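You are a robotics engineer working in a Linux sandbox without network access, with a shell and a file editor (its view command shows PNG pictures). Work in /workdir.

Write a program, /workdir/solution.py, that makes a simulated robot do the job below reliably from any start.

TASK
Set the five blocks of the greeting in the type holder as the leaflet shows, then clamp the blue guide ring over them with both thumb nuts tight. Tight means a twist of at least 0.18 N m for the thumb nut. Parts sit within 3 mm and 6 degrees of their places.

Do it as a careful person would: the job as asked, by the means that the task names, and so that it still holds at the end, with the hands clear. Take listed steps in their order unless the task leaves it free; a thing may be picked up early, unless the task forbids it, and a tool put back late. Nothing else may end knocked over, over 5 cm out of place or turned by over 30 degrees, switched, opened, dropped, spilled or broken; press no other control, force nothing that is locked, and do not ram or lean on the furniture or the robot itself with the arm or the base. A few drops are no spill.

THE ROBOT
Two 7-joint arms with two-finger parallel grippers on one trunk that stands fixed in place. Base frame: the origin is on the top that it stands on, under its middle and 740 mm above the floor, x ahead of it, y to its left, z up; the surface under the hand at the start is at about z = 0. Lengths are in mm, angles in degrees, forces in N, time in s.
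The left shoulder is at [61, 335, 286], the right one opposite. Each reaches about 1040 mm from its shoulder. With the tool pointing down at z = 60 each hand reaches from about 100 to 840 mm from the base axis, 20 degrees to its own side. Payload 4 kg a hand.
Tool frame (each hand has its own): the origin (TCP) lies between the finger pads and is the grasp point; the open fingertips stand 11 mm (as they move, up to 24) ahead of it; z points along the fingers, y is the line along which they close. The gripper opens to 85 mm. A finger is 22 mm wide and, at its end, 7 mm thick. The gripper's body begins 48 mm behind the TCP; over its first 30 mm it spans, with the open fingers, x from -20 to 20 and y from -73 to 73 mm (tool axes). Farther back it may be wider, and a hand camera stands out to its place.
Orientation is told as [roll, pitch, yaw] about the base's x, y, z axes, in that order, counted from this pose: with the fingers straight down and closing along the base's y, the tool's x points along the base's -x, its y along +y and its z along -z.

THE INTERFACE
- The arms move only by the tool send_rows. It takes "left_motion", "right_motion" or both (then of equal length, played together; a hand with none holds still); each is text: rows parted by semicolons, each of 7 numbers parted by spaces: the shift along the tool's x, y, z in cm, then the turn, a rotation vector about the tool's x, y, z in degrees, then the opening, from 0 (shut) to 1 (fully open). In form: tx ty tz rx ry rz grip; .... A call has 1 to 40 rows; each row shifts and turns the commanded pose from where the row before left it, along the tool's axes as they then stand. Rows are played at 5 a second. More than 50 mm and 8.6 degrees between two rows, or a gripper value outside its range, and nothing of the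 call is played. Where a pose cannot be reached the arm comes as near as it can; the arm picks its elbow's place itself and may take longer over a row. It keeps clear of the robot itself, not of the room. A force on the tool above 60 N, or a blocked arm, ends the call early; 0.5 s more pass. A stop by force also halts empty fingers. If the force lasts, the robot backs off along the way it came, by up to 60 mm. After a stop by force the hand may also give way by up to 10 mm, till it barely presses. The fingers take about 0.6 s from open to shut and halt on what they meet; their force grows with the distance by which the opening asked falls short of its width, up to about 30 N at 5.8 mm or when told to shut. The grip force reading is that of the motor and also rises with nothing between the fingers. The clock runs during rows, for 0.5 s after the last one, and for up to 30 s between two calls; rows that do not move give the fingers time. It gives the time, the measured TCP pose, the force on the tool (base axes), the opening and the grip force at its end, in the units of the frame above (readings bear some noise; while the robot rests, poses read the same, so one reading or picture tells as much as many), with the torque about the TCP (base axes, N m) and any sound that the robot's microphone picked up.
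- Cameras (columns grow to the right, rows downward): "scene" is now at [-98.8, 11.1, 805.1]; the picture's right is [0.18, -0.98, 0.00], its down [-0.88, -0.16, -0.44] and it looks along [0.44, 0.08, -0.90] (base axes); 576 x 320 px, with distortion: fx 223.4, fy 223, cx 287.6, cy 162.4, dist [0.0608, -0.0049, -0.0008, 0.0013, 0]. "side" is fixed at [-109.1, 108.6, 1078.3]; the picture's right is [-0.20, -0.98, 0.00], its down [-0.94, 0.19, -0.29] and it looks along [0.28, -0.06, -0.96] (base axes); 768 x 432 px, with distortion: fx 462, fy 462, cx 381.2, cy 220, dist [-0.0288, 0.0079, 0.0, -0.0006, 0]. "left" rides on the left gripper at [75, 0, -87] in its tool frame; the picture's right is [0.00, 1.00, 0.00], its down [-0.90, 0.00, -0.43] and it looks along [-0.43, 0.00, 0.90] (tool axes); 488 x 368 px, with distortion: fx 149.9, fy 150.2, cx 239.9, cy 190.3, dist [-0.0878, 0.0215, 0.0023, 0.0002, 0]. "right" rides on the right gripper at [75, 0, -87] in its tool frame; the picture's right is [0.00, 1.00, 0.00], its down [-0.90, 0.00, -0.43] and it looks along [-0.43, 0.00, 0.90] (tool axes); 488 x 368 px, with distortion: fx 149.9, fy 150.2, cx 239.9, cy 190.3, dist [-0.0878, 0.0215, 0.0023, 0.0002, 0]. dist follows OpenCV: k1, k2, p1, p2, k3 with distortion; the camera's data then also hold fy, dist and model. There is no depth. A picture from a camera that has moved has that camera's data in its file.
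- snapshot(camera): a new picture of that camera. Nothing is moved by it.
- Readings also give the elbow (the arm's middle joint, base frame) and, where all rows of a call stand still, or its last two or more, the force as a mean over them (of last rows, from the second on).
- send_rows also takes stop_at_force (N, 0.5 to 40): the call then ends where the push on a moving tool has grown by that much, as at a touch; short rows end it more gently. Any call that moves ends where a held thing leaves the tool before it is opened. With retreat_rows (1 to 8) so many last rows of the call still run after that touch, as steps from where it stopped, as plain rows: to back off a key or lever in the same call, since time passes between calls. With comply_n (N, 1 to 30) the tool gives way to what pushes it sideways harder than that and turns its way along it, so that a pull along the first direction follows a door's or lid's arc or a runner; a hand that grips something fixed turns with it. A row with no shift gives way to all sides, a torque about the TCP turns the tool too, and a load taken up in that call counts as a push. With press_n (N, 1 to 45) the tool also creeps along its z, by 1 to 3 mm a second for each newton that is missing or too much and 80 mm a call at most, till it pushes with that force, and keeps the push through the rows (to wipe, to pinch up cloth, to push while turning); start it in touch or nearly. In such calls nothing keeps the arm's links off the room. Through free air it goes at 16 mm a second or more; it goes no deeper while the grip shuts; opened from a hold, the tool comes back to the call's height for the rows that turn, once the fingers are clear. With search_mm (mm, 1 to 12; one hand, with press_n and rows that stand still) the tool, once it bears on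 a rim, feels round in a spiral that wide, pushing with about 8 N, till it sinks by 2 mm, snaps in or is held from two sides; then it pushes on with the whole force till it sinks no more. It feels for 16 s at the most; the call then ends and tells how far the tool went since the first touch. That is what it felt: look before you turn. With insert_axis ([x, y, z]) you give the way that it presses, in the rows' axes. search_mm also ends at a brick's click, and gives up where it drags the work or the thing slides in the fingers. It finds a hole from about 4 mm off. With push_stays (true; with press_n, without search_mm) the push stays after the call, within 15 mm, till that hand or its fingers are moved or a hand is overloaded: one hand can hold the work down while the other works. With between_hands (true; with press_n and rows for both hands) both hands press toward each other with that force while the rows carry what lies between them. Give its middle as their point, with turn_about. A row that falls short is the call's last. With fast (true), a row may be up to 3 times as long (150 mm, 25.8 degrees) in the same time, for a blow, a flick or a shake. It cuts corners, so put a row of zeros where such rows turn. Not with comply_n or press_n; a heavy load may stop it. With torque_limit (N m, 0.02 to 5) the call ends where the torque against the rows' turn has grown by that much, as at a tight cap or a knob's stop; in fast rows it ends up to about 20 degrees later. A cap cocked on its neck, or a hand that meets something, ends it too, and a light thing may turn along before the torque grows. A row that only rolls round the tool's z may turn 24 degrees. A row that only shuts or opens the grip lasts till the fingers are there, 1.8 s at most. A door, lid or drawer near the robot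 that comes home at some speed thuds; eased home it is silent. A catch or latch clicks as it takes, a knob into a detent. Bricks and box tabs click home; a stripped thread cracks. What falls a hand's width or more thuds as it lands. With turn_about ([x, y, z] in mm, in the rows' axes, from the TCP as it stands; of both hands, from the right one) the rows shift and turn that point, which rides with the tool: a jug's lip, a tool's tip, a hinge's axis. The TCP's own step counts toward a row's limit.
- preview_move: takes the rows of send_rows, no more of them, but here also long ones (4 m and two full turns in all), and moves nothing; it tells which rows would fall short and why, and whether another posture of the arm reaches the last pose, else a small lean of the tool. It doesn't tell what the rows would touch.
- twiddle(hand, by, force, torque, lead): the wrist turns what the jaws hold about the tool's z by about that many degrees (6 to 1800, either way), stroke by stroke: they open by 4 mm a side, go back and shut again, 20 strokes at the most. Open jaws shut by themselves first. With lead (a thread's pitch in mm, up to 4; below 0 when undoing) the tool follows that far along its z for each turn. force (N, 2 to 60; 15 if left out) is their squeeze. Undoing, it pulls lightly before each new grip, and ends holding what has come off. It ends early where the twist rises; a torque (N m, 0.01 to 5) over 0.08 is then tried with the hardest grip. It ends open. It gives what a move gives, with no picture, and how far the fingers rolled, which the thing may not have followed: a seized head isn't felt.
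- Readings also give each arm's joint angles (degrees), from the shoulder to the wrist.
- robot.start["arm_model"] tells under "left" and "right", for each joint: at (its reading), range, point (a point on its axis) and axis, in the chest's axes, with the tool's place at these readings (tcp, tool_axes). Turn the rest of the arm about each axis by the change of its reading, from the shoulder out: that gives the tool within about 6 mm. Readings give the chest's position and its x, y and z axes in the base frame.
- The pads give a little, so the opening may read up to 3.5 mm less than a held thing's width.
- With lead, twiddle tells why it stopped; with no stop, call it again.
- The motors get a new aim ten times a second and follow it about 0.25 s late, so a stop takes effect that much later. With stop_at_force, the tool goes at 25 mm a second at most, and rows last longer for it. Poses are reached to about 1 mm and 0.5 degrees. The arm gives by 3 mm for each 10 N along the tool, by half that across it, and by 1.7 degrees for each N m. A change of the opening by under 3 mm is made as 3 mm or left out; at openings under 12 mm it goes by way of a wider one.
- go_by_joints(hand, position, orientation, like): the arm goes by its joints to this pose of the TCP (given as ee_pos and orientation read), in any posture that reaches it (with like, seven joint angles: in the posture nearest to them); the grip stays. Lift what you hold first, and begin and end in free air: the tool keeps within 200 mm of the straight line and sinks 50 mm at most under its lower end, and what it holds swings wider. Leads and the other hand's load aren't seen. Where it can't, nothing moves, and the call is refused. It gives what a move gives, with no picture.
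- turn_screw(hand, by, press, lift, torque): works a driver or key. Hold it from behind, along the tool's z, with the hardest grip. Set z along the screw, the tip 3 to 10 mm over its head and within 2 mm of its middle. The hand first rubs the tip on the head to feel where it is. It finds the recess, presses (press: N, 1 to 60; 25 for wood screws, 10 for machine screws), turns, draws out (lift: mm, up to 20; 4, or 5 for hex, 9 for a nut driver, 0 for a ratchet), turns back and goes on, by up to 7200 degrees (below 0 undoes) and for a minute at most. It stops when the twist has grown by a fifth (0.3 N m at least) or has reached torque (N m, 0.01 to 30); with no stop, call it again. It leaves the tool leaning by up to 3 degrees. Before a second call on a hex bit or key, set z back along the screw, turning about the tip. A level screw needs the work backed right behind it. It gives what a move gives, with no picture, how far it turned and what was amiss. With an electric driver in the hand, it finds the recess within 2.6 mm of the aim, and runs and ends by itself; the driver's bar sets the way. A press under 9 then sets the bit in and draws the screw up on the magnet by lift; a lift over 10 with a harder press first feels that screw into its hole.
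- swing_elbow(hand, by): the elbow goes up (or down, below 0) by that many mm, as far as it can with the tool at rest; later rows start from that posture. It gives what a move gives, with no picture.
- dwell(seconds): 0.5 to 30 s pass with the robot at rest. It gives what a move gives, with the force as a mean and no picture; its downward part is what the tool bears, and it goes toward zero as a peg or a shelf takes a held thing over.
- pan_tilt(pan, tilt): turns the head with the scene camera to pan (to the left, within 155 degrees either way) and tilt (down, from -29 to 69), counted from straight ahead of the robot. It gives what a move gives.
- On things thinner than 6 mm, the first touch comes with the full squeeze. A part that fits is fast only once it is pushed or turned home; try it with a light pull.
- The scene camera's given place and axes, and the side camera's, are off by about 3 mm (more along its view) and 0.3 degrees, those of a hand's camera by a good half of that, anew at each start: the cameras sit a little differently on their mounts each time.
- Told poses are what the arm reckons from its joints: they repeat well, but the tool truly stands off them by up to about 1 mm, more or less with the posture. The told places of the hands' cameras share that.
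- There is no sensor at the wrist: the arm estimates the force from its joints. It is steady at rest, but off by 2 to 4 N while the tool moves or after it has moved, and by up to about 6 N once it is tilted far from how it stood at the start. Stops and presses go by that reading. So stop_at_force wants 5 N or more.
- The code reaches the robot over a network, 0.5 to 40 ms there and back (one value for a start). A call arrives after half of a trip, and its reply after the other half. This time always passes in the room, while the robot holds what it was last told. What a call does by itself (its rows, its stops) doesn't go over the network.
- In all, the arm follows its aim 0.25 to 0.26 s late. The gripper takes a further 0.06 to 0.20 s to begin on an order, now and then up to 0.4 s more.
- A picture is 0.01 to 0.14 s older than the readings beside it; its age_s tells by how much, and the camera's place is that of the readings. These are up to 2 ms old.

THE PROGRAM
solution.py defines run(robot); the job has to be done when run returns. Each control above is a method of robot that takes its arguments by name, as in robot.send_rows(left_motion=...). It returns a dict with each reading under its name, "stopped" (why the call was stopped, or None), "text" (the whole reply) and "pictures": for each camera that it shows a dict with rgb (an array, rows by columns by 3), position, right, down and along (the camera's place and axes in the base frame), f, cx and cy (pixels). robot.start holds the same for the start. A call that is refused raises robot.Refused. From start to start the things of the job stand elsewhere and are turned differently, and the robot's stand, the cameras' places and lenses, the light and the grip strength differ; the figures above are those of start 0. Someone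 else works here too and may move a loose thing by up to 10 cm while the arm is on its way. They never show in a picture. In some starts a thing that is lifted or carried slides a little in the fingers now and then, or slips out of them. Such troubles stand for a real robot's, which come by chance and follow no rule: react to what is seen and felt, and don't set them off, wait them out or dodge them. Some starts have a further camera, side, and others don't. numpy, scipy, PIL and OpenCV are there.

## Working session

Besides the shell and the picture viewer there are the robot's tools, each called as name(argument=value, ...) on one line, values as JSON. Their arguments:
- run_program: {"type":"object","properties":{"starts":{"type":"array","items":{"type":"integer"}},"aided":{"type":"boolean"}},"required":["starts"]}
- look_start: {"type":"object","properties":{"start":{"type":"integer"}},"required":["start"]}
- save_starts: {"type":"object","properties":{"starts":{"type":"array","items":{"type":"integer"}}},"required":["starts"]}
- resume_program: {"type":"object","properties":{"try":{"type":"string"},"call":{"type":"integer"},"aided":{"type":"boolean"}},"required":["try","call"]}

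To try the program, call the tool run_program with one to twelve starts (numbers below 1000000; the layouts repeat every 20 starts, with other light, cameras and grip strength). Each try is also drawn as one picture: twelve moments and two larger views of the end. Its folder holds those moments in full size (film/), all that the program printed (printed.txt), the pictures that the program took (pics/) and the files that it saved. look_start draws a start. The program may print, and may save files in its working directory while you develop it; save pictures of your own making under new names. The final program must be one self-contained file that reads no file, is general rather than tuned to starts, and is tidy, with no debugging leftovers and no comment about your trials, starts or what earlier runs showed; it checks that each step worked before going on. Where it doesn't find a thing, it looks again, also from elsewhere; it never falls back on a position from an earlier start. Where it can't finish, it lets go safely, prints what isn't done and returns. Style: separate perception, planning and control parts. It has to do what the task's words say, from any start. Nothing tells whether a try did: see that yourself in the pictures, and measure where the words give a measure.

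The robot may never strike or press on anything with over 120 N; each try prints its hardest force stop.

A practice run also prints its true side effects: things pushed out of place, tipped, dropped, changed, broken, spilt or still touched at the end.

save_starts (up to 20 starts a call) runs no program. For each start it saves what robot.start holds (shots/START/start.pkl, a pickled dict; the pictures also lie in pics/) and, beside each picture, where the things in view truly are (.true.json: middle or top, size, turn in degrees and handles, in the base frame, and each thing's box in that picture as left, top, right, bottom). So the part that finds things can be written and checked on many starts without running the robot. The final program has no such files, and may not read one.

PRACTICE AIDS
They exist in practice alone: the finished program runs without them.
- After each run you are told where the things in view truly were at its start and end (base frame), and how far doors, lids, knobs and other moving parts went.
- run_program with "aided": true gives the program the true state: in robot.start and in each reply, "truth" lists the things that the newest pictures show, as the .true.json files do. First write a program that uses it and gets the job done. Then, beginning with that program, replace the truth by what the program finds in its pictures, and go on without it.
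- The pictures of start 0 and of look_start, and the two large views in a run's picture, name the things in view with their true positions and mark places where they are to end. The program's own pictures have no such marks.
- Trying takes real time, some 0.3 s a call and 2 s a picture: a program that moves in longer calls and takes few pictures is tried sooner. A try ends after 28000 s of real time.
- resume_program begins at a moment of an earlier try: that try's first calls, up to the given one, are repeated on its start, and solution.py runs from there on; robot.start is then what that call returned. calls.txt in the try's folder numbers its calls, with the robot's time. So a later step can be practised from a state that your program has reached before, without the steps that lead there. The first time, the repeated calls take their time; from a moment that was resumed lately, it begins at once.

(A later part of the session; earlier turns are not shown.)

```bash
cd /workdir && cat src/a_base.py && cat src/z_job.py
```

```text
"""Set a greeting in a type holder, lay the guide ring over it and screw down both thumb nuts.

The file has four parts: what is known of the things and the robot, perception, planning and
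control. Lengths are in mm, angles in degrees, forces in N; places are in the base frame.
"""
import copy
import itertools
import re
from collections import Counter
from dataclasses import dataclass
from functools import cached_property, lru_cache, partial

import cv2
import numpy as np
from scipy import ndimage
from scipy.spatial import ConvexHull, cKDTree
from scipy.spatial.transform import Rotation
from scipy.special import ndtr

# ======================================================================================
# The things and the robot
# ======================================================================================

PLATE = (156.0, 92.0)           # the holder's plate; its long side is the holder's x
PLATE_TOP = 15.0
POCKET, POCKET_FLOOR = (54.9, 42.9), 6.0
POCKET_PLAY = 0.45              # between the set type and each wall of the pocket
STUD_X, STUD_TOP = 60.0, 44.0
COLLAR_RADIUS, COLLAR_TOP = 12.0, 25.0

BLOCK_WIDTH, BLOCK_HEIGHT = 14.0, 23.0
BLOCK_LENGTH = {"a": 18.0, "have": 36.0, "heart": 23.0, "day": 31.0, "lovely": 54.0}
SLOTS = {"a": (-18.0, 14.0), "have": (9.0, 14.0), "heart": (-15.5, -14.0), "day": (11.5, -14.0), "lovely": (0.0, 0.0)}    # in the leaflet's order

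RING_OUTER, RING_INNER, RING_THICK = 45.0, 35.0, 6.0
TAB_END, TAB_WIDTH, HOLE_RADIUS = 74.0, 28.0, 3.2
REST_TOP = 12.0
REST_BARS = [(np.array([x, 0.0, 6.0]), np.array(half)) for x, half in ((26, (4.0, 50.0, 6.0)), (-26, (4.0, 50.0, 6.0)), (0, (26.0, 7.0, 6.0)))]

NUT_RADIUS, NUT_HEIGHT, NUT_HEAD, NUT_NECK, NUT_BORE = 12.9, 15.0, 8.5, 7.0, 3.25
THREAD_PITCH = 1.0

SMALL = (*BLOCK_LENGTH, "nut")
PARTS = (*SLOTS, "ring", "nut", "nut")

ARM_AXIS = {"left": np.array([60.0, 330.0]), "right": np.array([60.0, -330.0])}
SHOULDER_Z, WRIST_TO_TCP = 286.0, 309.5
FULL_OPENING = 85.0
CAMERA_AT = np.array([75.0, 0.0, -87.0])
TOOL_DOWN = np.diag([-1.0, 1.0, -1.0])
UP = np.array([0.0, 0.0, 1.0])
CORNER_SIGNS = np.array(list(itertools.product((-1.0, 1.0), repeat=3)))


def wrap(angle, period=360.0):
    return (angle + period / 2) % period - period / 2


def heading(angle):
    return np.array([np.cos(np.radians(angle)), np.sin(np.radians(angle)), 0.0])


def bearing(vector):
    return float(np.degrees(np.arctan2(vector[1], vector[0])))


def turn(vector):
    """Rotation matrix of a rotation vector."""
    return cv2.Rodrigues(np.radians(np.asarray(vector, float)))[0]


def turn_vector(matrix):
    return Rotation.from_matrix(matrix).as_rotvec(degrees=True)


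def apart(a, b):
    """Distance of two points as seen from above."""
    return float(np.hypot(a[0] - b[0], a[1] - b[1]))


def spaced(half, step):
    """The middles of equal pieces, each about a step long, from -half to half."""
    count = max(1, round(2 * half / step))
    return (np.arange(count) + 0.5) * 2 * half / count - half


class Pose:
    """A rigid placement: origin p, and axes as the columns of R."""

    def __init__(self, p=(0.0, 0.0, 0.0), R=None):
        self.p = np.array(p, float)
        self.R = np.eye(3) if R is None else np.array(R, float)

    @staticmethod
    def level(p, yaw):
        return Pose(p, turn(UP * yaw))

    @staticmethod
    def tool(p, yaw, lean=(0.0, 0.0, 0.0)):
        """A tool that points down, then leans by a level rotation vector."""
        return Pose(p, turn(lean) @ turn(UP * yaw) @ TOOL_DOWN)

    def __matmul__(self, other):
        return Pose(self.p + self.R @ other.p, self.R @ other.R)

    def __call__(self, points):
        return np.asarray(points, float) @ self.R.T + self.p

    def inverse(self):
        return Pose(-self.R.T @ self.p, self.R.T)

    def shifted(self, by):
        return Pose(self.p + by, self.R)

    def nudged(self, step):
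        """Shifted by step[:3] and turned about the own origin by step[3:], in the parent's axes."""
        return Pose(self.p + step[:3], turn(step[3:]) @ self.R)

    def step_to(self, other):
        return np.r_[other.p - self.p, turn_vector(other.R @ self.R.T)]

    @property
    def yaw(self):
        return bearing(self.R[:, 0])

    @property
    def tilt(self):
        return float(np.degrees(np.arccos(np.clip(self.R[2, 2], -1, 1))))

    def yaw_and_lean(self):
        """The arguments that Pose.tool makes this orientation from."""
        axis = np.cross(-UP, self.R[:, 2])
        size = np.linalg.norm(axis)
        lean = axis / max(size, 1e-9) * np.degrees(np.arctan2(size, -self.R[2, 2]))
        return bearing((turn(-lean) @ self.R @ TOOL_DOWN)[:, 0]), lean


SEATS = {kind: Pose((*slot, POCKET_FLOOR + BLOCK_HEIGHT / 2)) for kind, slot in SLOTS.items()}       # in the holder's frame
SEATS["ring"] = Pose(UP * (COLLAR_TOP + RING_THICK))


def half_size(kind):
    """Half the extent of a block or nut. Their origins are in their middles; a block's x is its length, its z the printed face."""
    if kind == "nut":
        return np.array([NUT_RADIUS, NUT_RADIUS, NUT_HEIGHT / 2])
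    return np.array([BLOCK_LENGTH[kind], BLOCK_WIDTH, BLOCK_HEIGHT]) / 2


def corners(kind):
    """Points whose hull is the outline of a block or nut."""
    if kind == "nut":
        return np.array([heading(a) + UP * s for a in range(0, 360, 20) for s in (1, -1)]) * half_size(kind)
    return CORNER_SIGNS * half_size(kind)


def hulls(kind):
    """Point sets whose hulls cover a block, a nut or the ring. The ring's origin is in its upper face."""
    if kind != "ring":
        return [corners(kind)]
    disc = [RING_OUTER * heading(a) - UP * z for a in range(0, 360, 20) for z in (0, RING_THICK)]
    return [np.array(disc), (CORNER_SIGNS - UP) * [TAB_END, TAB_WIDTH / 2, RING_THICK / 2]]


class Solid:
    """A box, or with rounding an upright cylinder; a hollow in it; and the margin that is kept from it."""

    def __init__(self, pose, half, rounding=0.0, margin=0.0, hollow=None):
        self.pose, self.half, self.rounding, self.margin, self.hollow = pose, np.array(half, float), rounding, margin, hollow

    @staticmethod
    def rod(a, b, radius, margin=2.5):
        a, b = np.array(a, float), np.array(b, float)
        along = Rotation.align_vectors([b - a], [UP])[0].as_matrix()
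        return Solid(Pose((a + b) / 2, along), (0, 0, np.linalg.norm(b - a) / 2), radius, margin)

    def distance(self, points):
        x, y, z = np.moveaxis(np.abs((points - self.pose.p) @ self.pose.R) - self.half, -1, 0)
        flat = np.hypot(np.maximum(x, 0), np.maximum(y, 0)) + np.minimum(np.maximum(x, y), 0) - self.rounding
        distance = np.hypot(np.maximum(flat, 0), np.maximum(z, 0)) + np.minimum(np.maximum(flat, z), 0)
        if self.hollow:
            distance = np.maximum(distance, -self.hollow.distance(points))
        return distance - self.margin


def thing_solids(thing, margin=0.0):
    pose = thing.pose
    if thing.kind in BLOCK_LENGTH:
        return [Solid(pose, half_size(thing.kind), 0.0, margin)]
    if thing.kind == "nut":
        return [Solid(pose, (0, 0, NUT_HEIGHT / 2), NUT_RADIUS, margin)]
    if thing.kind == "ring":
        middle = pose @ Pose(-UP * RING_THICK / 2)
        bore = Solid(middle, (0, 0, 100), RING_INNER)
        return [Solid(middle, (0, 0, RING_THICK / 2), RING_OUTER, margin, bore),
                Solid(middle, (TAB_END, TAB_WIDTH / 2, RING_THICK / 2), 0.0, margin, bore)]
    if thing.kind == "rest":
        return [Solid(pose @ Pose(centre), half, 0.0, margin) for centre, half in REST_BARS]
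    if thing.kind == "holder":
        pocket = Solid(pose @ Pose(UP * (POCKET_FLOOR + 100)), (POCKET[0] / 2, POCKET[1] / 2, 100))
        plate = Solid(pose @ Pose(UP * PLATE_TOP / 2), (PLATE[0] / 2, PLATE[1] / 2, PLATE_TOP / 2), 0.0, 0.4 * margin, pocket)
        return [plate] + [Solid(pose @ Pose((x, 0, top / 2)), (0, 0, top / 2), radius, margin)
                          for x in (STUD_X, -STUD_X) for radius, top in ((COLLAR_RADIUS, COLLAR_TOP), (3.0, STUD_TOP))]
    return [Solid(Pose((*pose.p[:2], 12.0)), (0, 0, 12.0), 0.8 * thing.radius, margin)]


def finger_reach(opening):
    """How far the fingertips stand ahead of the TCP."""
    return -32.6 + np.sqrt(57.0 ** 2 - (opening / 2 - 5.8) ** 2)


# ======================================================================================
# The job
# ======================================================================================

PATIENCE = 24               # steps in a row that may go by without one more part in its seat


class Job:
    """Takes one step after another, each chosen by what is known at the time."""

    def __init__(self, robot):
        self.cell = Cell(robot)
        self.troubles = (Setback, robot.Refused)
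        self.main = None            # the side of the arm that fills the holder
        self.checked = True         # whether the holder has been looked into since a hand was last busy with a part

    @property
    def world(self):
        return self.cell.world

    @property
    def to_do(self):
        return self.world.to_do if self.world else PARTS

    def run(self):
        self.cell.find_room()
        self.work()

    def work(self):
        fewest, idle = len(PARTS), 0
        while idle < PATIENCE:
            checkpoint(self)  #dbg
            try:
                self.recover()
                if self.checked and not self.to_do:
                    return
                self.step()
            except self.troubles as trouble:
                print("Trying again:", trouble)
            idle += 1
            if len(self.to_do) < fewest:
                fewest, idle, self.world.shunned = len(self.to_do), 0, []
        raise GiveUp("too many setbacks")

    def step(self):
        if self.main is None:
            return self.prepare()
        self.cell.search()
        self.world.free_covered_seats()
        strays = [thing for thing in self.world.things if thing.astray]
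        if strays:
            return self.clear(max(strays, key=lambda thing: thing.pose(np.vstack(hulls(thing.kind)))[:, 2].max() + (thing.kind == "lovely")))
        if not self.checked:
            return self.check_holder()
        if not is_workable(self.main, self.world.holder.pose, self.world):
            return self.shift_holder()
        if self.cell.arms[self.main].mount is None:
            return self.cell.calibrate(self.cell.use(self.main))
        return self.deliver(self.to_do[0])

    def prepare(self):
        """Find all the things, and choose the arm that fills the holder and the way round that the greeting stands."""
        self.cell.overview()
        self.cell.search()
        holder = self.world.holder
        options = [(side, holder.pose @ Pose.level((0, 0, 0), yaw)) for side in ARM_AXIS for yaw in (0, 180)]
        self.main, holder.pose = min(options, key=lambda option: burden(*option, self.world))
        report(self.world)  #dbg

    def check_holder(self):
        """See that all that has been put into the holder sits right. Under a tight nut nothing can move."""
        if len(self.to_do) < len(PARTS) and not self.world.is_clamped:
            views = list(itertools.islice(self.cell.views_round(self.world.holder.pose.p, self.main), 2))
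            if self.world.holder.view not in views:
                raise Setback("the holder could not be looked into")
            self.world.check_placed(views)
        self.checked = not self.world.fallen

    def shift_holder(self):
        move = holder_slide(self.main, self.main, self.world) or holder_slide(other(self.main), self.main, self.world)
        if move is None:
            raise GiveUp("the holder stands where no hand can fill it")
        arm = self.cell.use(move.side)
        if self.approach(arm, move):
            self.checked = False
            slide_holder(self.cell, arm, move)

    def clear(self, stray):
        move = clearing_move(self.main, stray, self.world)
        if move is None:
            stray.doubt()
            self.world.shunned = []
            raise Setback(f"no hand can take the {stray.kind} as it lies")
        self.carry_out(move)

    def deliver(self, kind):
        moves = list(filter(None, (next_move(self.main, thing, self.world) for thing in self.world.all(kind))))
        if moves:
            self.carry_out(max(moves, key=lambda move: move.final))
        else:
            self.world.one(kind).astray = True

    def approach(self, arm, move):
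        """Bring the open hand over a thing and look. Gives the thing if it still lies as planned."""
        thing, grasp, planned = move.thing, move.grasp, move.thing.pose
        arm.grip(grasp.opening)
        if not self.cell.travel(arm, [hover(arm, planned @ grasp.tool, grasp.opening)]):
            self.world.shunned.append(planned @ grasp.tool)
            raise Setback(f"no way to the {thing.kind}")
        if thing.astray:
            return thing
        view = self.cell.look(arm)
        if thing in self.world.things and thing.view is not view:
            view = self.cell.inspect(planned.p, arm.side)
        for found in self.world.all(thing.kind):
            turned = 0.0 if thing.kind == "nut" else wrap(found.pose.yaw - planned.yaw)
            if view and found.view is view and apart(found.pose.p, planned.p) < 8 and abs(turned) < 8:
                ignored = [found] + [t for t in self.world.things if t.placed and thing.kind == "holder"]
                return found if can_lower(arm.side, found.pose @ grasp.tool, grasp.opening, solids(self.world, ignored, 1.5)) else None
        if thing.view is not view:
            thing.view = None
        return None

    def carry_out(self, move):
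        note("move", move.thing.kind, move.side, move.final, move.thing.astray, move.grasp.turns_left, "from", ps(move.thing.pose), "to", ps(move.target), "tool", ps(move.thing.pose @ move.grasp.tool), move.grasp.width)  #dbg
        seat = self.world.holder.pose.inverse() @ move.target
        arm = self.cell.use(move.side)
        thing = self.approach(arm, move)
        if thing is None:
            return
        self.pick_up(arm, thing, move)
        if not move.final:
            return set_down(self.cell, arm, [move.target])
        bring_to_holder(self.cell, arm, seat)
        self.seat(arm, thing.kind, self.world.holder.pose @ seat)

    def pick_up(self, arm, thing, move):
        if move.final or thing.astray:
            self.checked = False
        try:
            take(arm, thing, move.grasp)
        except Setback:
            self.world.shunned.append(thing.pose @ move.grasp.tool)
            thing.doubt()
            raise
        self.world.forget([thing])
        for stray in self.world.things:
            if stray.astray:
                stray.doubt()
        if move.final:
            arm.load.hold = measure_load(arm, arm.snapshot(), 3.0) or arm.load.hold
        lift_clear(arm)
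        check_grip(arm)

    def seat(self, arm, kind, target):
        """Put the held part into its seat. The last block is pressed home, and a nut has to be felt right down on the ring."""
        thing = Thing(kind, target, placed=True)
        if kind == "nut":
            screw_on(arm, target)
        elif kind == "ring":
            seat_ring(arm, target)
        elif kind == "lovely":
            seat_last_block(self.cell, arm, Slot(arm, self.world.holder.pose))
        else:
            alone = not any(self.world.one(name, placed=True) for name, (_, y) in SLOTS.items() if y == SLOTS[kind][1])
            seat_outer_block(arm, Slot(arm, self.world.holder.pose), alone)
        self.world.things.append(thing)
        if kind in ("lovely", "nut") and feel_top(arm, target(UP * half_size(kind)[2])) > 2.5:
            thing.doubt()
            if kind == "nut":
                raise GiveUp("a nut is stuck on its stud")

    def recover(self):
        """Bring the hands up clear and empty. What has slipped out of one is looked for where it fell."""
        for arm in self.cell.arms.values():
            if arm.load and arm.load.kind == "holder":
                self.world.move_holder(level_at(release(arm), 0.0), None)
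            if arm.load:
                arm.grip(0.0)
                if arm.opening < 4.0:
                    self.world.things.append(Thing(arm.load.kind, level_at(arm.pose @ arm.load.hold, 8.0), astray=True))
                    arm.load, self.checked = None, False
            lift_clear(arm)
            if arm.load:
                set_down(self.cell, arm)

    def wind_up(self):
        """End with the hands empty and out of the way. With no better place, a load is let go on what is under it."""
        for in_place in (False, False, True) if self.world else ():
            try:
                for arm in self.cell.arms.values():
                    if arm.load and in_place:
                        arm.lower(lowest_point(arm.aim, arm.opening, arm.load_points) + 3.0, 50.0)
                        release(arm)
                self.recover()
                self.cell.park_both()
                return
            except self.troubles as trouble:
                print("While clearing up:", trouble)


def conclude(job, work):
    try:
        work()
        outcome = "Done: the greeting is set, and the ring is clamped with both nuts tight."
    except GiveUp as reason:
        outcome = f"Not done: {', '.join(job.to_do)} ({reason})."
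    job.wind_up()
    print(outcome)


def run(robot):
    job = Job(robot)
    conclude(job, job.run)
```

```bash
cd /workdir && cat src/e_world.py && cat src/f_plan.py
```

```text
# ======================================================================================
# Perception: what is known to be where
# ======================================================================================

CLOSE_RANGE = 235.0         # from farther than this a small thing is noted but not told apart
GOOD_MISFIT = 0.15
SEAT_TOLERANCE = 2.2
RING_FREEDOM = np.array([30.0, 30.0, 10.0, 3.0, 3.0, 30.0])
REST_POINTS = np.array([(x, y, REST_TOP) for x in (26, -26) for y in range(-45, 46, 5)], float)
HALF_TURN = Pose.level((0, 0, 0), 180.0)


@dataclass(eq=False)
class Thing:
    kind: str               # a block's name, "nut", "ring", "rest", "holder" or "unknown"
    pose: Pose
    view: View = None       # the close view that the pose was last measured in; without one the thing is only a hint
    radius: float = 0.0     # of an unknown thing
    sureness: float = 0.0   # that a block's print is read the right way up; of other things, that they are there
    placed: bool = False
    astray: bool = False    # it may lie anyhow, so that one picture doesn't tell its pose
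    visits: int = 0

    def doubt(self):
        self.view, self.placed, self.astray, self.visits = None, False, True, 0


def reading_sureness(view, name, pose, misfit):
    """How much better a block fits this way round than the other; below zero if it fits worse."""
    return 2 * np.log(fit_standing(view, name, pose @ HALF_TURN, (True,))[1] / misfit)


def identify(view, island):
    """The upright block or nut that explains an island or a part of it, or None."""
    found = []
    centre = view.on_level(island.pixels.mean(0), BLOCK_HEIGHT)
    for likeness, name, pose in glyph_guesses(view, centre, island.radius)[:2]:
        if likeness > 0.65:
            found.append((name, *fit_standing(view, name, pose)))
    brass = island.pixels[(view.masks["brass"][island.pixels[:, 1], island.pixels[:, 0]] > 0.5) | (island.radius < 20)]
    if len(brass) > 25:
        pose = Pose(view.on_level(brass.mean(0), NUT_HEIGHT - 3) - UP * (NUT_HEIGHT / 2 - 3))
        found.append(("nut", *fit_standing(view, "nut", pose, (False, False, True))))
    kind, pose, misfit = min(found, key=lambda f: f[2], default=(None, None, 1.0))
    note("identify", island.centre.round(), int(island.area), [(k, round(m, 3)) for k, _, m in found])  #dbg
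    return (kind, pose, misfit) if misfit < GOOD_MISFIT else None


def is_close(view, point, extra=0.0):
    """Whether a hand's camera looks down on a point from near by."""
    sight = point - view.camera.p
    return view.tool is not None and np.linalg.norm(sight) < CLOSE_RANGE + extra and apart(point, view.camera.p) < extra - 1.15 * sight[2]


def level_at(pose, z):
    return Pose.level((*pose.p[:2], z), pose.yaw)


def level_ring(views, pose):
    """For a ring that lies about level on the table or on its rest, the exact pose; else None."""
    z = min((RING_THICK, REST_TOP + RING_THICK), key=lambda height: abs(height - pose.p[2]))
    if pose.tilt > 3.5 or abs(pose.p[2] - z) > 3.5:
        return None
    return fit_edges(views, ring_shape, level_at(pose, z), ON_TABLE, (3, 1.5, 1.5)).pose


def upper_face(kind):
    if kind == "ring":
        return RING_POINTS
    return corners(kind)[corners(kind)[:, 2] > 0] * [0.7, 0.7, 1.0]


def is_gone(view, thing):
    """Whether the picture shows bare table in the place of a small thing."""
    if np.linalg.norm(thing.pose.p - view.camera.p) > (400 if view.tool else 1400):
        return False
    spread = 5.0 if thing.kind != "unknown" and view.tool else 14.0
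    points = thing.pose.p + np.array([(x, y, 0) for x in (-1, -0.5, 0, 0.5, 1) for y in (-1, -0.5, 0, 0.5, 1)]) * spread
    return view.mask_at("table", points).min() > 0.5


def has_left(views, thing):
    """Whether the pictures show neither a part's upper face nor another part over it."""
    points = thing.pose(upper_face(thing.kind))
    shown = np.concatenate([view.mask_at("print", points)[view.sees(points)] for view in views])
    return shown.size > 0 and shown.mean() < 0.85


def sits_at(views, kind, pose):
    """Whether the pictures show a block or the ring in just this pose."""
    if kind == "ring":
        found = fit_ring(views, pose, RING_FREEDOM)
        return found is not None and np.linalg.norm(pose.step_to(found) / [1, 1, 1, 1.3, 1.3, 1.3]) < SEAT_TOLERANCE
    marks = [find_mark(view, kind, pose, 4.0) for view in views if view.sees(pose(upper_face(kind))).all()]
    note("sits", kind, [(round(likeness, 2), shift[:2].round(1).tolist()) for likeness, shift in marks])  #dbg
    return bool(marks) and all(likeness > 0.65 and np.linalg.norm(shift) < SEAT_TOLERANCE for likeness, shift in marks)


class World:
    """The things on the table, kept up to date by every picture that it is shown."""

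    def __init__(self, leaflet):
        self.leaflet = leaflet
        self.things = []
        self.shunned = []       # tool poses in which taking a thing has not worked
        self.table = np.zeros(table_map(20.0).shape[:2], bool)

    def all(self, kind, placed=False):
        return [t for t in self.things if t.kind == kind and t.placed == placed]

    def one(self, kind, placed=False):
        return next(iter(self.all(kind, placed)), None)

    @property
    def holder(self):
        return self.one("holder")

    @property
    def to_do(self):
        return list((Counter(PARTS) - Counter(t.kind for t in self.things if t.placed)).elements())

    @property
    def missing(self):
        """The kinds of the things that are not accounted for."""
        return list((Counter(("holder", *PARTS)) - Counter(t.kind for t in self.things if t.placed or t.view)).elements())

    @property
    def fallen(self):
        """Strays that have not been measured yet."""
        return [t for t in self.things if t.astray and t.view is None]

    @property
    def is_clamped(self):
        return self.one("nut", placed=True) is not None

    def forget(self, things):
        self.things = [t for t in self.things if t not in things]

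    def replace(self, thing):
        self.forget([t for t in self.things if t.kind == thing.kind])
        self.things.append(thing)

    def on_table(self, points, margin):
        """Whether points lie well inside the hull of the table that has been seen, and not behind the leaflet's foot."""
        sides = ConvexHull(table_map(20.0)[self.table][:, :2]).equations
        along, behind, _ = np.moveaxis(self.leaflet.inverse()(points), -1, 0)
        inside = (np.asarray(points)[..., :2] @ sides[:, :2].T + sides[:, 2]).max(-1) < -margin
        return inside & ((behind < 0) | (np.abs(along) > LEAFLET_WIDTH / 2 + 0.6 * behind))

    def observe_table(self, view):
        self.table |= ndimage.binary_opening(view.mask_at("table", table_map(20.0)) > 0.9, np.ones((3, 3)))

    def observe(self, view, held=None):
        self.observe_table(view)
        if view.tool is not None:
            self.observe_leaflet(view)
        self.observe_holder(view)
        if held != "ring" and not self.one("ring", placed=True):
            self.observe_ring(view)
        self.observe_small_things(view)

    def observe_leaflet(self, view):
        def foot(eye):
            edges = Edges.line((15 - LEAFLET_WIDTH / 2, 0, 0), (LEAFLET_WIDTH / 2 - 15, 0, 0), (0, -1, 0), PAPER, 5.0)
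            return edges.only(np.linalg.norm(edges.points - eye, axis=1) < 300)

        if len(foot(self.leaflet.inverse()(view.camera.p)).points) > 30:
            fit = fit_edges([view], foot, self.leaflet, np.array([10.0, 10.0, 0.01, 0.01, 0.01, 1.0]))
            if fit.share > 0.7 and fit.count > 25:
                self.leaflet = fit.pose

    def fit_holder(self, view, pose):
        shape = partial(holder_shape, ringed=bool(self.one("ring", placed=True)))
        fit = fit_edges([view.blinded(view.blind + view.masks["print"])], shape, level_at(pose, 0.0), ON_TABLE, (9, 5, 3, 1.5, 1.5))
        note("holder fit", ps(fit.pose), round(fit.share, 2), fit.count, round(fit.spread))  #dbg
        return fit

    def observe_holder(self, view):
        holder = self.holder
        if holder and is_close(view, holder.pose.p, 30.0) and view.sees(holder.pose(PLATE_POINTS)).sum() > 2:
            fit = self.fit_holder(view, holder.pose)
            if fit.is_sure:
                self.move_holder(fit.pose, view)
            if fit.share > 0.6:
                return
            holder.view, holder.sureness = None, 0.0
        elif holder and view.mask_at("table", holder.pose(PLATE_POINTS)).mean() > 0.45:
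            holder.view, holder.sureness = None, 0.0
        elif holder and holder.view:
            return
        for guess, score in guess_holder(view):
            fit = self.fit_holder(view, guess) if is_close(view, guess.p, 30.0) else None
            sure = fit is not None and fit.is_sure
            elsewhere = holder is None or apart(guess.p, holder.pose.p) > 12 and score > holder.sureness
            if sure or elsewhere and score > 1.33:
                if holder is None:
                    self.things.append(Thing("holder", guess))
                self.move_holder(fit.pose if sure else guess, view if sure else None, score)
                return

    def move_holder(self, pose, view, sureness=0.0):
        """The holder keeps the way round that it had, and what is in it goes along."""
        holder = self.holder
        if abs(wrap(pose.yaw - holder.pose.yaw)) > 90:
            pose = pose @ HALF_TURN
        for thing in self.things:
            if thing.placed:
                thing.pose = pose @ holder.pose.inverse() @ thing.pose
        holder.pose, holder.view, holder.sureness, holder.visits = pose, view, sureness, 0

    def observe_ring(self, view):
        ring = self.one("ring")
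        guesses = [guess for guess in guess_ring(view, REST_TOP + RING_THICK) if self.on_table(guess.p, 30.0)]
        if ring and ring.astray:
            if ring.view is None and guesses and apart(ring.pose.p, guesses[0].p) > 60:
                ring.pose = guesses[0]
            return
        shown = ring is not None and view.sees(ring.pose(RING_POINTS)).mean() > 0.6
        if shown and view.mask_at("table", ring.pose(RING_POINTS)).mean() > 0.5:
            self.forget([ring])
            ring, shown = None, False
        for guess in ([ring.pose] if shown else []) + guesses:
            pose = is_close(view, guess.p, 30.0) and fit_ring([view], guess, RING_FREEDOM)
            pose = pose and level_ring([view], pose)
            if pose:
                self.move_ring(view, Thing("ring", pose, view))
                return
        if guesses and (ring is None or shown and apart(ring.pose.p, guesses[0].p) > 25):
            self.move_ring(view, Thing("ring", guesses[0]))

    def move_ring(self, view, ring):
        """The rest is known from the ring that lies on it."""
        def wood_at(pose):
            return view.mask_at("warm", pose(REST_POINTS)).mean()

        self.replace(ring)
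        rest, under = self.one("rest"), level_at(ring.pose, 0.0)
        if rest is None or wood_at(under) > max(wood_at(rest.pose), 0.3):
            self.replace(Thing("rest", under))

    def observe_small_things(self, view):
        small = [t for t in self.things if t.kind in SMALL + ("unknown",)]
        self.forget([t for t in small if not t.placed and t not in self.fallen and is_gone(view, t)])
        known = self.all("rest") + [t for t in self.things if t.kind in SMALL and (t.placed or t.astray or self.track(view, t))]
        for _ in range(3):
            count = len(known)
            for island in small_things(view, [points for thing in known for points in thing_hulls(thing, 1.15)]):
                if not self.on_table(island.centre, 15.0) or not island.whole:
                    continue
                found = identify(view, island) if is_close(view, island.centre) else None
                if found and all(thing.kind != found[0] for thing in self.fallen):
                    known.append(self.add_part(view, *found))
                elif view.tool is None or is_close(view, island.centre, 70.0):
                    self.add_unknown(view, island)
            if len(known) == count:
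                break

    def track(self, view, thing):
        """Measure a known part anew where it was. Tells whether it is still there."""
        if not (is_close(view, thing.pose.p) and view.sees(thing.pose(corners(thing.kind)), 0.0).all()):
            return False
        pose, misfit = fit_standing(view, thing.kind, thing.pose)
        step = thing.pose.step_to(pose)
        note("track", thing.kind, step[[0, 1, 5]].round(1), round(misfit, 3))  #dbg
        if misfit > GOOD_MISFIT or np.linalg.norm(step[:3]) > 5 or abs(step[5]) > 6:
            return False
        self.update_part(view, thing, pose, misfit)
        return True

    @staticmethod
    def update_part(view, thing, pose, misfit):
        thing.pose, thing.view, thing.visits = pose, view, 0
        if thing.kind != "nut" and thing.sureness < 2:
            thing.sureness += reading_sureness(view, thing.kind, pose, misfit)
            note("sureness", thing.kind, round(thing.sureness, 2))  #dbg
            if thing.sureness < 0:
                thing.pose, thing.sureness = pose @ HALF_TURN, -thing.sureness

    def add_part(self, view, kind, pose, misfit):
        thing = Thing(kind, pose)
        self.update_part(view, thing, pose, misfit)
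        reach = {"unknown": 8 + half_size(kind)[0], **dict.fromkeys(SMALL, 13.0)}
        self.forget([t for t in self.things if not t.placed and apart(t.pose.p, pose.p) < reach.get(t.kind, 0.0)])
        self.forget(self.all(kind) if kind != "nut" else [])
        self.things.append(thing)
        return thing

    def add_unknown(self, view, island):
        ring = self.one("ring")
        if ring and apart(ring.pose.p, island.centre) < 62 and not is_close(view, island.centre):
            return
        if self.holder and np.all(np.abs(self.holder.pose.inverse()(island.centre)[:2]) < np.array(PLATE) / 2):
            return
        parts = view.shadow([t.pose(corners(t.kind) * 1.3) for t in self.things if t.kind in SMALL])
        if parts[island.pixels[:, 1], island.pixels[:, 0]].mean() > 0.6:
            return
        thing = next((t for t in self.all("unknown") if apart(t.pose.p, island.centre) < 22), None)
        if thing is None:
            self.things.append(Thing("unknown", Pose(island.centre), radius=min(island.radius, 30.0), sureness=island.shore))
            return
        if is_close(view, island.centre):
            thing.pose, thing.radius = Pose(island.centre), min(island.radius, 30.0)
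        thing.sureness += island.shore

    def check_placed(self, views):
        """Doubt the parts in the holder that the pictures don't show in their seats."""
        for thing in self.things:
            if thing.placed and not sits_at(views, thing.kind, thing.pose):
                thing.doubt()

    def free_covered_seats(self):
        """The middle row and the ring have to come off again if a part that goes in before them is not in its seat."""
        for thing in self.things:
            if thing.placed and thing.kind in ("lovely", "ring") and set(self.to_do) & set(PARTS[:PARTS.index(thing.kind)]):
                thing.placed, thing.astray, thing.view = False, True, self.holder.view

    def sort_out(self, views, centre):
        """Account for the missing parts round a point, from pictures taken on all sides of it."""
        near = [t for t in self.things if t.kind in PARTS + ("unknown",) and apart(t.pose.p, centre) < STRAY_RANGE]
        for thing in near:
            measured = thing.view or thing.placed and not self.is_clamped
            if measured and (thing.astray or has_left(views, thing)):
                thing.doubt()
        while thing := self.find_seated(views) or self.find_stray(views, centre):
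            hints = [t for t in self.all(thing.kind) + self.all("unknown") if t.view is None]
            self.forget([t for t in hints if t in near or t.astray or t.kind == thing.kind != "nut"])
            self.things.append(thing)
            note("found", thing.kind, ps(thing.pose), thing.placed, thing.astray)  #dbg
        for thing in self.things:
            if thing.astray and thing.view is views[0] and apart(thing.pose.p, centre) > STRAY_RANGE / 2:
                thing.doubt()

    def find_seated(self, views):
        """A missing block, or the ring, that sits where it belongs; or None."""
        for kind in self.missing if self.holder and self.holder.view in views else ():
            if kind in SEATS and sits_at(views, kind, self.holder.pose @ SEATS[kind]):
                return Thing(kind, self.holder.pose @ SEATS[kind], placed=True)
        return None

    def find_stray(self, views, centre):
        """The missing part that explains most of what no known thing does, or None."""
        known = [t for t in self.things if t.view or t.placed or t.kind in ("holder", "rest")]
        results = {kind: StraySearch(views, kind, centre, known).run() for kind in dict.fromkeys(self.missing) if kind != "holder"}
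        if not any(results.values()):
            return None
        kind = max(filter(results.get, results), key=lambda k: results[k][0])
        pose = results[kind][1]
        if kind == "ring":
            pose = fit_ring(views, pose, RING_FREEDOM) or pose
            level = level_ring(views, pose)
            return Thing(kind, level or pose, views[0], astray=level is None)
        standing = level_at(pose, half_size(kind)[2])
        if pose.tilt < 5 and abs(pose.p[2] - standing.p[2]) < 2.5:
            for thing in (Thing(kind, standing), Thing(kind, standing @ HALF_TURN)):
                if self.track(views[0], thing):
                    return thing
        return Thing(kind, pose, views[0], astray=True)


# ======================================================================================
# Planning: where a hand can be
# ======================================================================================

UPPER_ARM, FOREARM = 420.8, 314.3
WRIST_LIMIT = 152.0         # of the wrist's turn; beyond it the arm has to swing its elbow out
SAFE_HEIGHT = 54.0          # everything on the table is lower than this

TABLE = Solid(Pose((0, 0, -100)), (3000, 3000, 100), margin=1.0)
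ROBOT_SOLIDS = [Solid.rod((0, 0, 0), (0, 0, 60), 47), Solid(Pose((0, 0, 80)), (42, 22, 25), margin=2.5),
                Solid.rod((-5, 0, 100), (-120, 0, 700), 22), Solid.rod((-130, 0, 700), (-130, 0, 950), 120),
                *(Solid.rod((*axis, 0), (*axis, SHOULDER_Z + 55), 52, 6.0) for axis in ARM_AXIS.values())]


def room_solids(leaflet):
    """The leaflet, the wall behind it, and the parts of the robot that stand still."""
    half, top = LEAFLET_WIDTH / 2 + 8, LEAFLET_HEIGHT * np.array([0, LEAFLET_LEAN, 1])
    slope = Pose(top / 2, turn((-np.degrees(np.arctan(LEAFLET_LEAN)), 0, 0)))
    return ROBOT_SOLIDS + [
        Solid(leaflet @ slope @ Pose((0, 35, 0)), (half, 35, np.linalg.norm(top) / 2), margin=7.0),
        Solid(leaflet @ Pose((0, (top[1] + LEAFLET_DEPTH) / 2, top[2] / 2)), (half, (LEAFLET_DEPTH - top[1]) / 2, top[2] / 2), margin=10.0),
        Solid(leaflet @ Pose((0, LEAFLET_DEPTH + 1000, 0)), (3000, 1000, 3000), margin=15.0)]


def solids(world, but=(), margin=2.5):
    return [TABLE] + room_solids(world.leaflet) + [s for t in world.things if t not in but for s in thing_solids(t, margin)]


@lru_cache(maxsize=None)
def hand_balls(opening):
    """Balls (x, y, z, radius) in the tool's frame that fill the hand."""
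    half, tip = opening / 2, finger_reach(opening)
    finger = [(x, half + 3.5, tip - back, 3.5) for x in (-7.5, 0, 7.5) for back in (3.5, 11, 19, 27, 35)]
    finger += [(x, half + out, tip - back, 3.5) for x in (-7, 0, 7) for out, back in ((9, 9), (9, 16), (10.5, 23), (13, 30))]
    for x in (-7, 7):
        finger += [(x, half + 18, tip - 48, 12), (x, 35 + 0.3 * opening, -52, 13), (x, 45 + 0.18 * opening, -72 - 0.15 * opening, 14)]
    finger += [(0, 15, -68, 22), (60, 25, -152, 30)]
    body = [(0, 0, z, 44) for z in (-110, -150, -190, -230, -270, -310)] + [(82, 0, -100, 21), (52, 0, -113, 14)]
    return np.array(finger + [(x, -y, z, r) for x, y, z, r in finger] + body, float)


def outline_points(kind):
    """Points on the outside of a thing, in its own frame."""
    if kind == "ring":
        rim = [RING_OUTER * heading(a) for a in range(0, 360, 20)]
        tabs = [(s * x, y, 0) for s in (1, -1) for x in (52, 63, TAB_END) for y in (-TAB_WIDTH / 2, 0, TAB_WIDTH / 2)]
        return np.array(rim + tabs) - UP * RING_THICK
    if kind == "holder":
        return Edges.rectangle(*PLATE, 7.0, BRIGHT, 0.0, 8.0).points
    return np.vstack([corners(kind) * [x, 1, 1] for x in (1.0, 0.5, 0.0)])


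def posture(side, poses):
    """For tool poses, with the elbow up: the wrists, the elbows, how far the arm stretches and how far the wrist bends."""
    along = np.array([pose.R[:, 2] for pose in poses])
    wrists = np.array([pose.p for pose in poses]) - WRIST_TO_TCP * along
    shoulder = np.r_[ARM_AXIS[side], SHOULDER_Z]
    way = wrists - shoulder
    stretch, radius = np.linalg.norm(way, axis=1), np.hypot(way[:, 0], way[:, 1]) + 1e-9
    lift = np.arctan2(way[:, 2], radius) + np.arccos(np.clip((UPPER_ARM ** 2 + stretch ** 2 - FOREARM ** 2) / (2 * UPPER_ARM * stretch), -1, 1))
    elbows = shoulder + UPPER_ARM * np.c_[way[:, :2] * (np.cos(lift) / radius)[:, None], np.sin(lift)]
    bend = np.degrees(np.arccos(np.clip(((wrists - elbows) * along).sum(1) / FOREARM, -1, 1)))
    return wrists, elbows, stretch, bend


def in_reach(side, poses, spare=0.0):
    wrists, _, stretch, bend = posture(side, poses)
    outside = np.linalg.norm(wrists[:, :2] - ARM_AXIS[side], axis=1) > 150
    return bool(np.all((stretch > 246 + spare) & (stretch < 724 - spare) & (bend < 112) & outside))


def clearances(side, poses, opening, obstacles, load=None):
    """For each pose and solid, the room between the solid and the hand, the forearm and the points of a load."""
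    balls = hand_balls(round(opening))
    if load is not None:
        balls = np.vstack([balls, np.c_[load, np.ones(len(load))]])
    wrists, elbows, _, _ = posture(side, poses)
    points = np.concatenate([[pose(balls[:, :3]) for pose in poses], np.stack([elbows, (elbows + wrists) / 2], 1)], 1)
    radii = np.r_[balls[:, 3], 58.0, 45.0]
    return np.array([(solid.distance(points) - radii).min(1) for solid in obstacles]).T


def polar(side, pose):
    """A tool pose as the wrist's radius and azimuth about the arm's foot, the tool's height, the wrist's turn and the lean.
    The turn is about the last joint's angle: zero with the camera on the side away from the foot."""
    yaw, lean = pose.yaw_and_lean()
    way = (pose.p - WRIST_TO_TCP * pose.R[:, 2])[:2] - ARM_AXIS[side]
    return np.array([np.hypot(*way), bearing(way), pose.p[2], wrap(yaw + 180.0 - bearing(way)), lean[0], lean[1]])


def from_polar(side, radius, azimuth, z, wrist, *lean):
    pose = Pose.tool((*ARM_AXIS[side], z), wrist + azimuth - 180.0, (*lean, 0.0))
    return pose.shifted(radius * heading(azimuth) + WRIST_TO_TCP * pose.R[:, 2] * [1, 1, 0])


def strain(side, pose):
    """How awkward a pose is for the arm; infinite if it is out of reach."""
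    wrist = abs(polar(side, pose)[3])
    if wrist > WRIST_LIMIT or not in_reach(side, [pose], 4.0):
        return np.inf
    stretch = posture(side, [pose])[2][0]
    return (wrist / WRIST_LIMIT) ** 4 + 0.2 * wrist / WRIST_LIMIT + max(0.0, 280 - stretch, stretch - 680) / 60


def way_out(tool):
    """The steepest way up on which the fingers keep their distance from a thing between them, for 1 mm of height."""
    way = UP - tool.R[2, 1] * tool.R[:, 1]
    return way / way[2]


def can_lower(side, pose, opening, obstacles, height=45.0):
    """Whether the hand can come straight down into this pose."""
    poses = [pose.shifted(way_out(pose) * height * share) for share in (0.0, 0.2, 0.5, 1.0)]
    return all(in_reach(side, part) and clearances(side, part, opening, obstacles).min() > 0 for part in (poses[:1], poses[1:]))


def lowest_point(pose, opening, load=None):
    balls = hand_balls(round(opening))
    lowest = (pose(balls[:, :3])[:, 2] - balls[:, 3]).min()
    return lowest if load is None else min(lowest, pose(load)[:, 2].min())


def raised(pose, opening, height, load=None, way=UP):
    """The pose, moved up or down till the lowest point of the hand and its load is at this height."""
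    return pose.shifted(way * (height - lowest_point(pose, opening, load)))


# ======================================================================================
# Planning: ways from pose to pose
# ======================================================================================

def leg_size(a, b):
    """The number of rows that a leg between two polar places takes at full speed."""
    d = b - a
    tilt = np.hypot(d[4], d[5])
    length = np.linalg.norm([d[0], d[2], np.radians(d[1]) * max(a[0], b[0])]) + np.radians(tilt) * WRIST_TO_TCP
    return max(length / 44.0, (abs(d[1] + d[3]) + tilt) / 8.0, abs(d[1]) / 6.0, abs(d[3]) / 9.0)


def eased(size):
    """Shares of a leg, one for each row, that begin and end slowly."""
    count = int(np.ceil(size)) + 3
    speeds = np.minimum(np.minimum(np.arange(1, count + 1), np.arange(count, 0, -1)) / 3.0, 1.0)
    return np.cumsum(speeds) / speeds.sum()


def routes(side, start, wrist, goal, opening, obstacles, load=None):
    """Lists of poses that lead from start to goal clear of the obstacles, the shortest first."""
    a, b = polar(side, start), polar(side, goal)
    a[3] = wrist
    at_ends = clearances(side, [start, goal], opening, obstacles, load)
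    if at_ends[1].min() < -2.0:
        return
    needed = np.minimum(at_ends.min(0) - 1.0, 7.0)
    tried = []
    for lift in (0.0, 25.0, 60.0, 130.0, 250.0):
        level = min(a[2], b[2]) + lift
        first, last = (np.r_[end[:2], max(end[2], level), end[3:]] for end in (a, b))
        tried.append((lift, [a, first, last, b]))
        for radius, share in itertools.product((a[0], b[0], 290.0, 380.0, 480.0, 600.0), (0.0, 0.5, 1.0)):
            via = np.r_[radius, (first + share * (last - first))[1:3]]
            tried.append((lift, [a, first, np.r_[via, a[3:]], np.r_[via, b[3:]], last, b]))
            tried.append((lift, [a, first, np.r_[radius, first[1:]], np.r_[radius, last[1:]], last, b]))
    legs = [(lift, [(p, q) for p, q in zip(stops, stops[1:]) if np.abs(q - p).max() > 0.01]) for lift, stops in tried]
    seen = set()
    for _, way in sorted(legs, key=lambda w: w[0] / 8 + sum(leg_size(*leg) + 2 for leg in w[1])):
        key = np.round(way).tobytes()
        if key in seen:
            continue
        seen.add(key)
        probes = [from_polar(side, *(p + s * (q - p))) for p, q in way for s in np.linspace(0, 1, int(3 * leg_size(p, q)) + 3)[1:]]
        if not probes:
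            yield [goal]
        elif in_reach(side, probes, -6.0) and np.all(clearances(side, probes, opening, obstacles, load) > needed):
            yield [from_polar(side, *(p + s * (q - p))) for p, q in way for s in eased(leg_size(p, q) * (1.0 if load is None else 1.5))]


def parking_poses(side, start, wrist, world):
    """Poses high up and drawn in, the farthest from the work first."""
    obstacles, work = room_solids(world.leaflet), world.leaflet((0, -200, 0))
    options = []
    for azimuth, turned in itertools.product(np.arange(-100.0, 101.0, 5.0), np.arange(-120.0, 121.0, 30.0)):
        pose = from_polar(side, 300.0, azimuth, 520.0, turned, *(15.0 * heading(azimuth - 90))[:2])
        cost = -min(apart(pose.p, work), 620.0) + 0.5 * abs(azimuth - polar(side, start)[1]) + 0.1 * abs(turned - wrist)
        options.append((cost, pose))
    return (pose for _, pose in sorted(options, key=lambda o: o[0]) if clearances(side, [pose], FULL_OPENING, obstacles).min() > 45)


def viewpoints(side, start, wrist, point, world, wanted=None, aside=30.0):
    """Poses from which the hand's camera has a close view of a point, the handiest first. `wanted` is the
    wrist's turn, and `aside` how far the camera is to stand off the plumb line through the point."""
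    azimuth = bearing(point[:2] - ARM_AXIS[side])
    options = []
    for turned, off, lean, lift in itertools.product(np.arange(-135.0, 136.0, 22.5), (85.0, 65.0, 40.0, 5.0, -35.0), (0, 15, -15, 30, -30), (0, 40, 90)):
        pose = Pose.tool(point * [1, 1, 0], turned + azimuth - 180.0, lean * heading(azimuth + 90))
        pose = raised(pose @ Pose((off - CAMERA_AT[0], 0, -SAFE_HEIGHT)), FULL_OPENING, SAFE_HEIGHT + lift)
        slant = abs(off - aside) / 40 + abs(lean) / 12 + lift / 25
        fancy = abs(turned - wrist) / 120 if wanted is None else abs(turned - wanted) / 12
        options.append((slant + fancy + apart(pose.p, start.p) / 400 + (abs(turned) / WRIST_LIMIT) ** 4, pose))
    obstacles = solids(world)
    for _, pose in sorted(options, key=lambda o: o[0]):
        sight = np.linspace(pose(CAMERA_AT), point, 12)[:8]
        if strain(side, pose) < np.inf and clearances(side, [pose], FULL_OPENING, obstacles).min() > 6 \
                and all(solid.distance(sight).min() > 35 for solid in ROBOT_SOLIDS):
            yield pose
```

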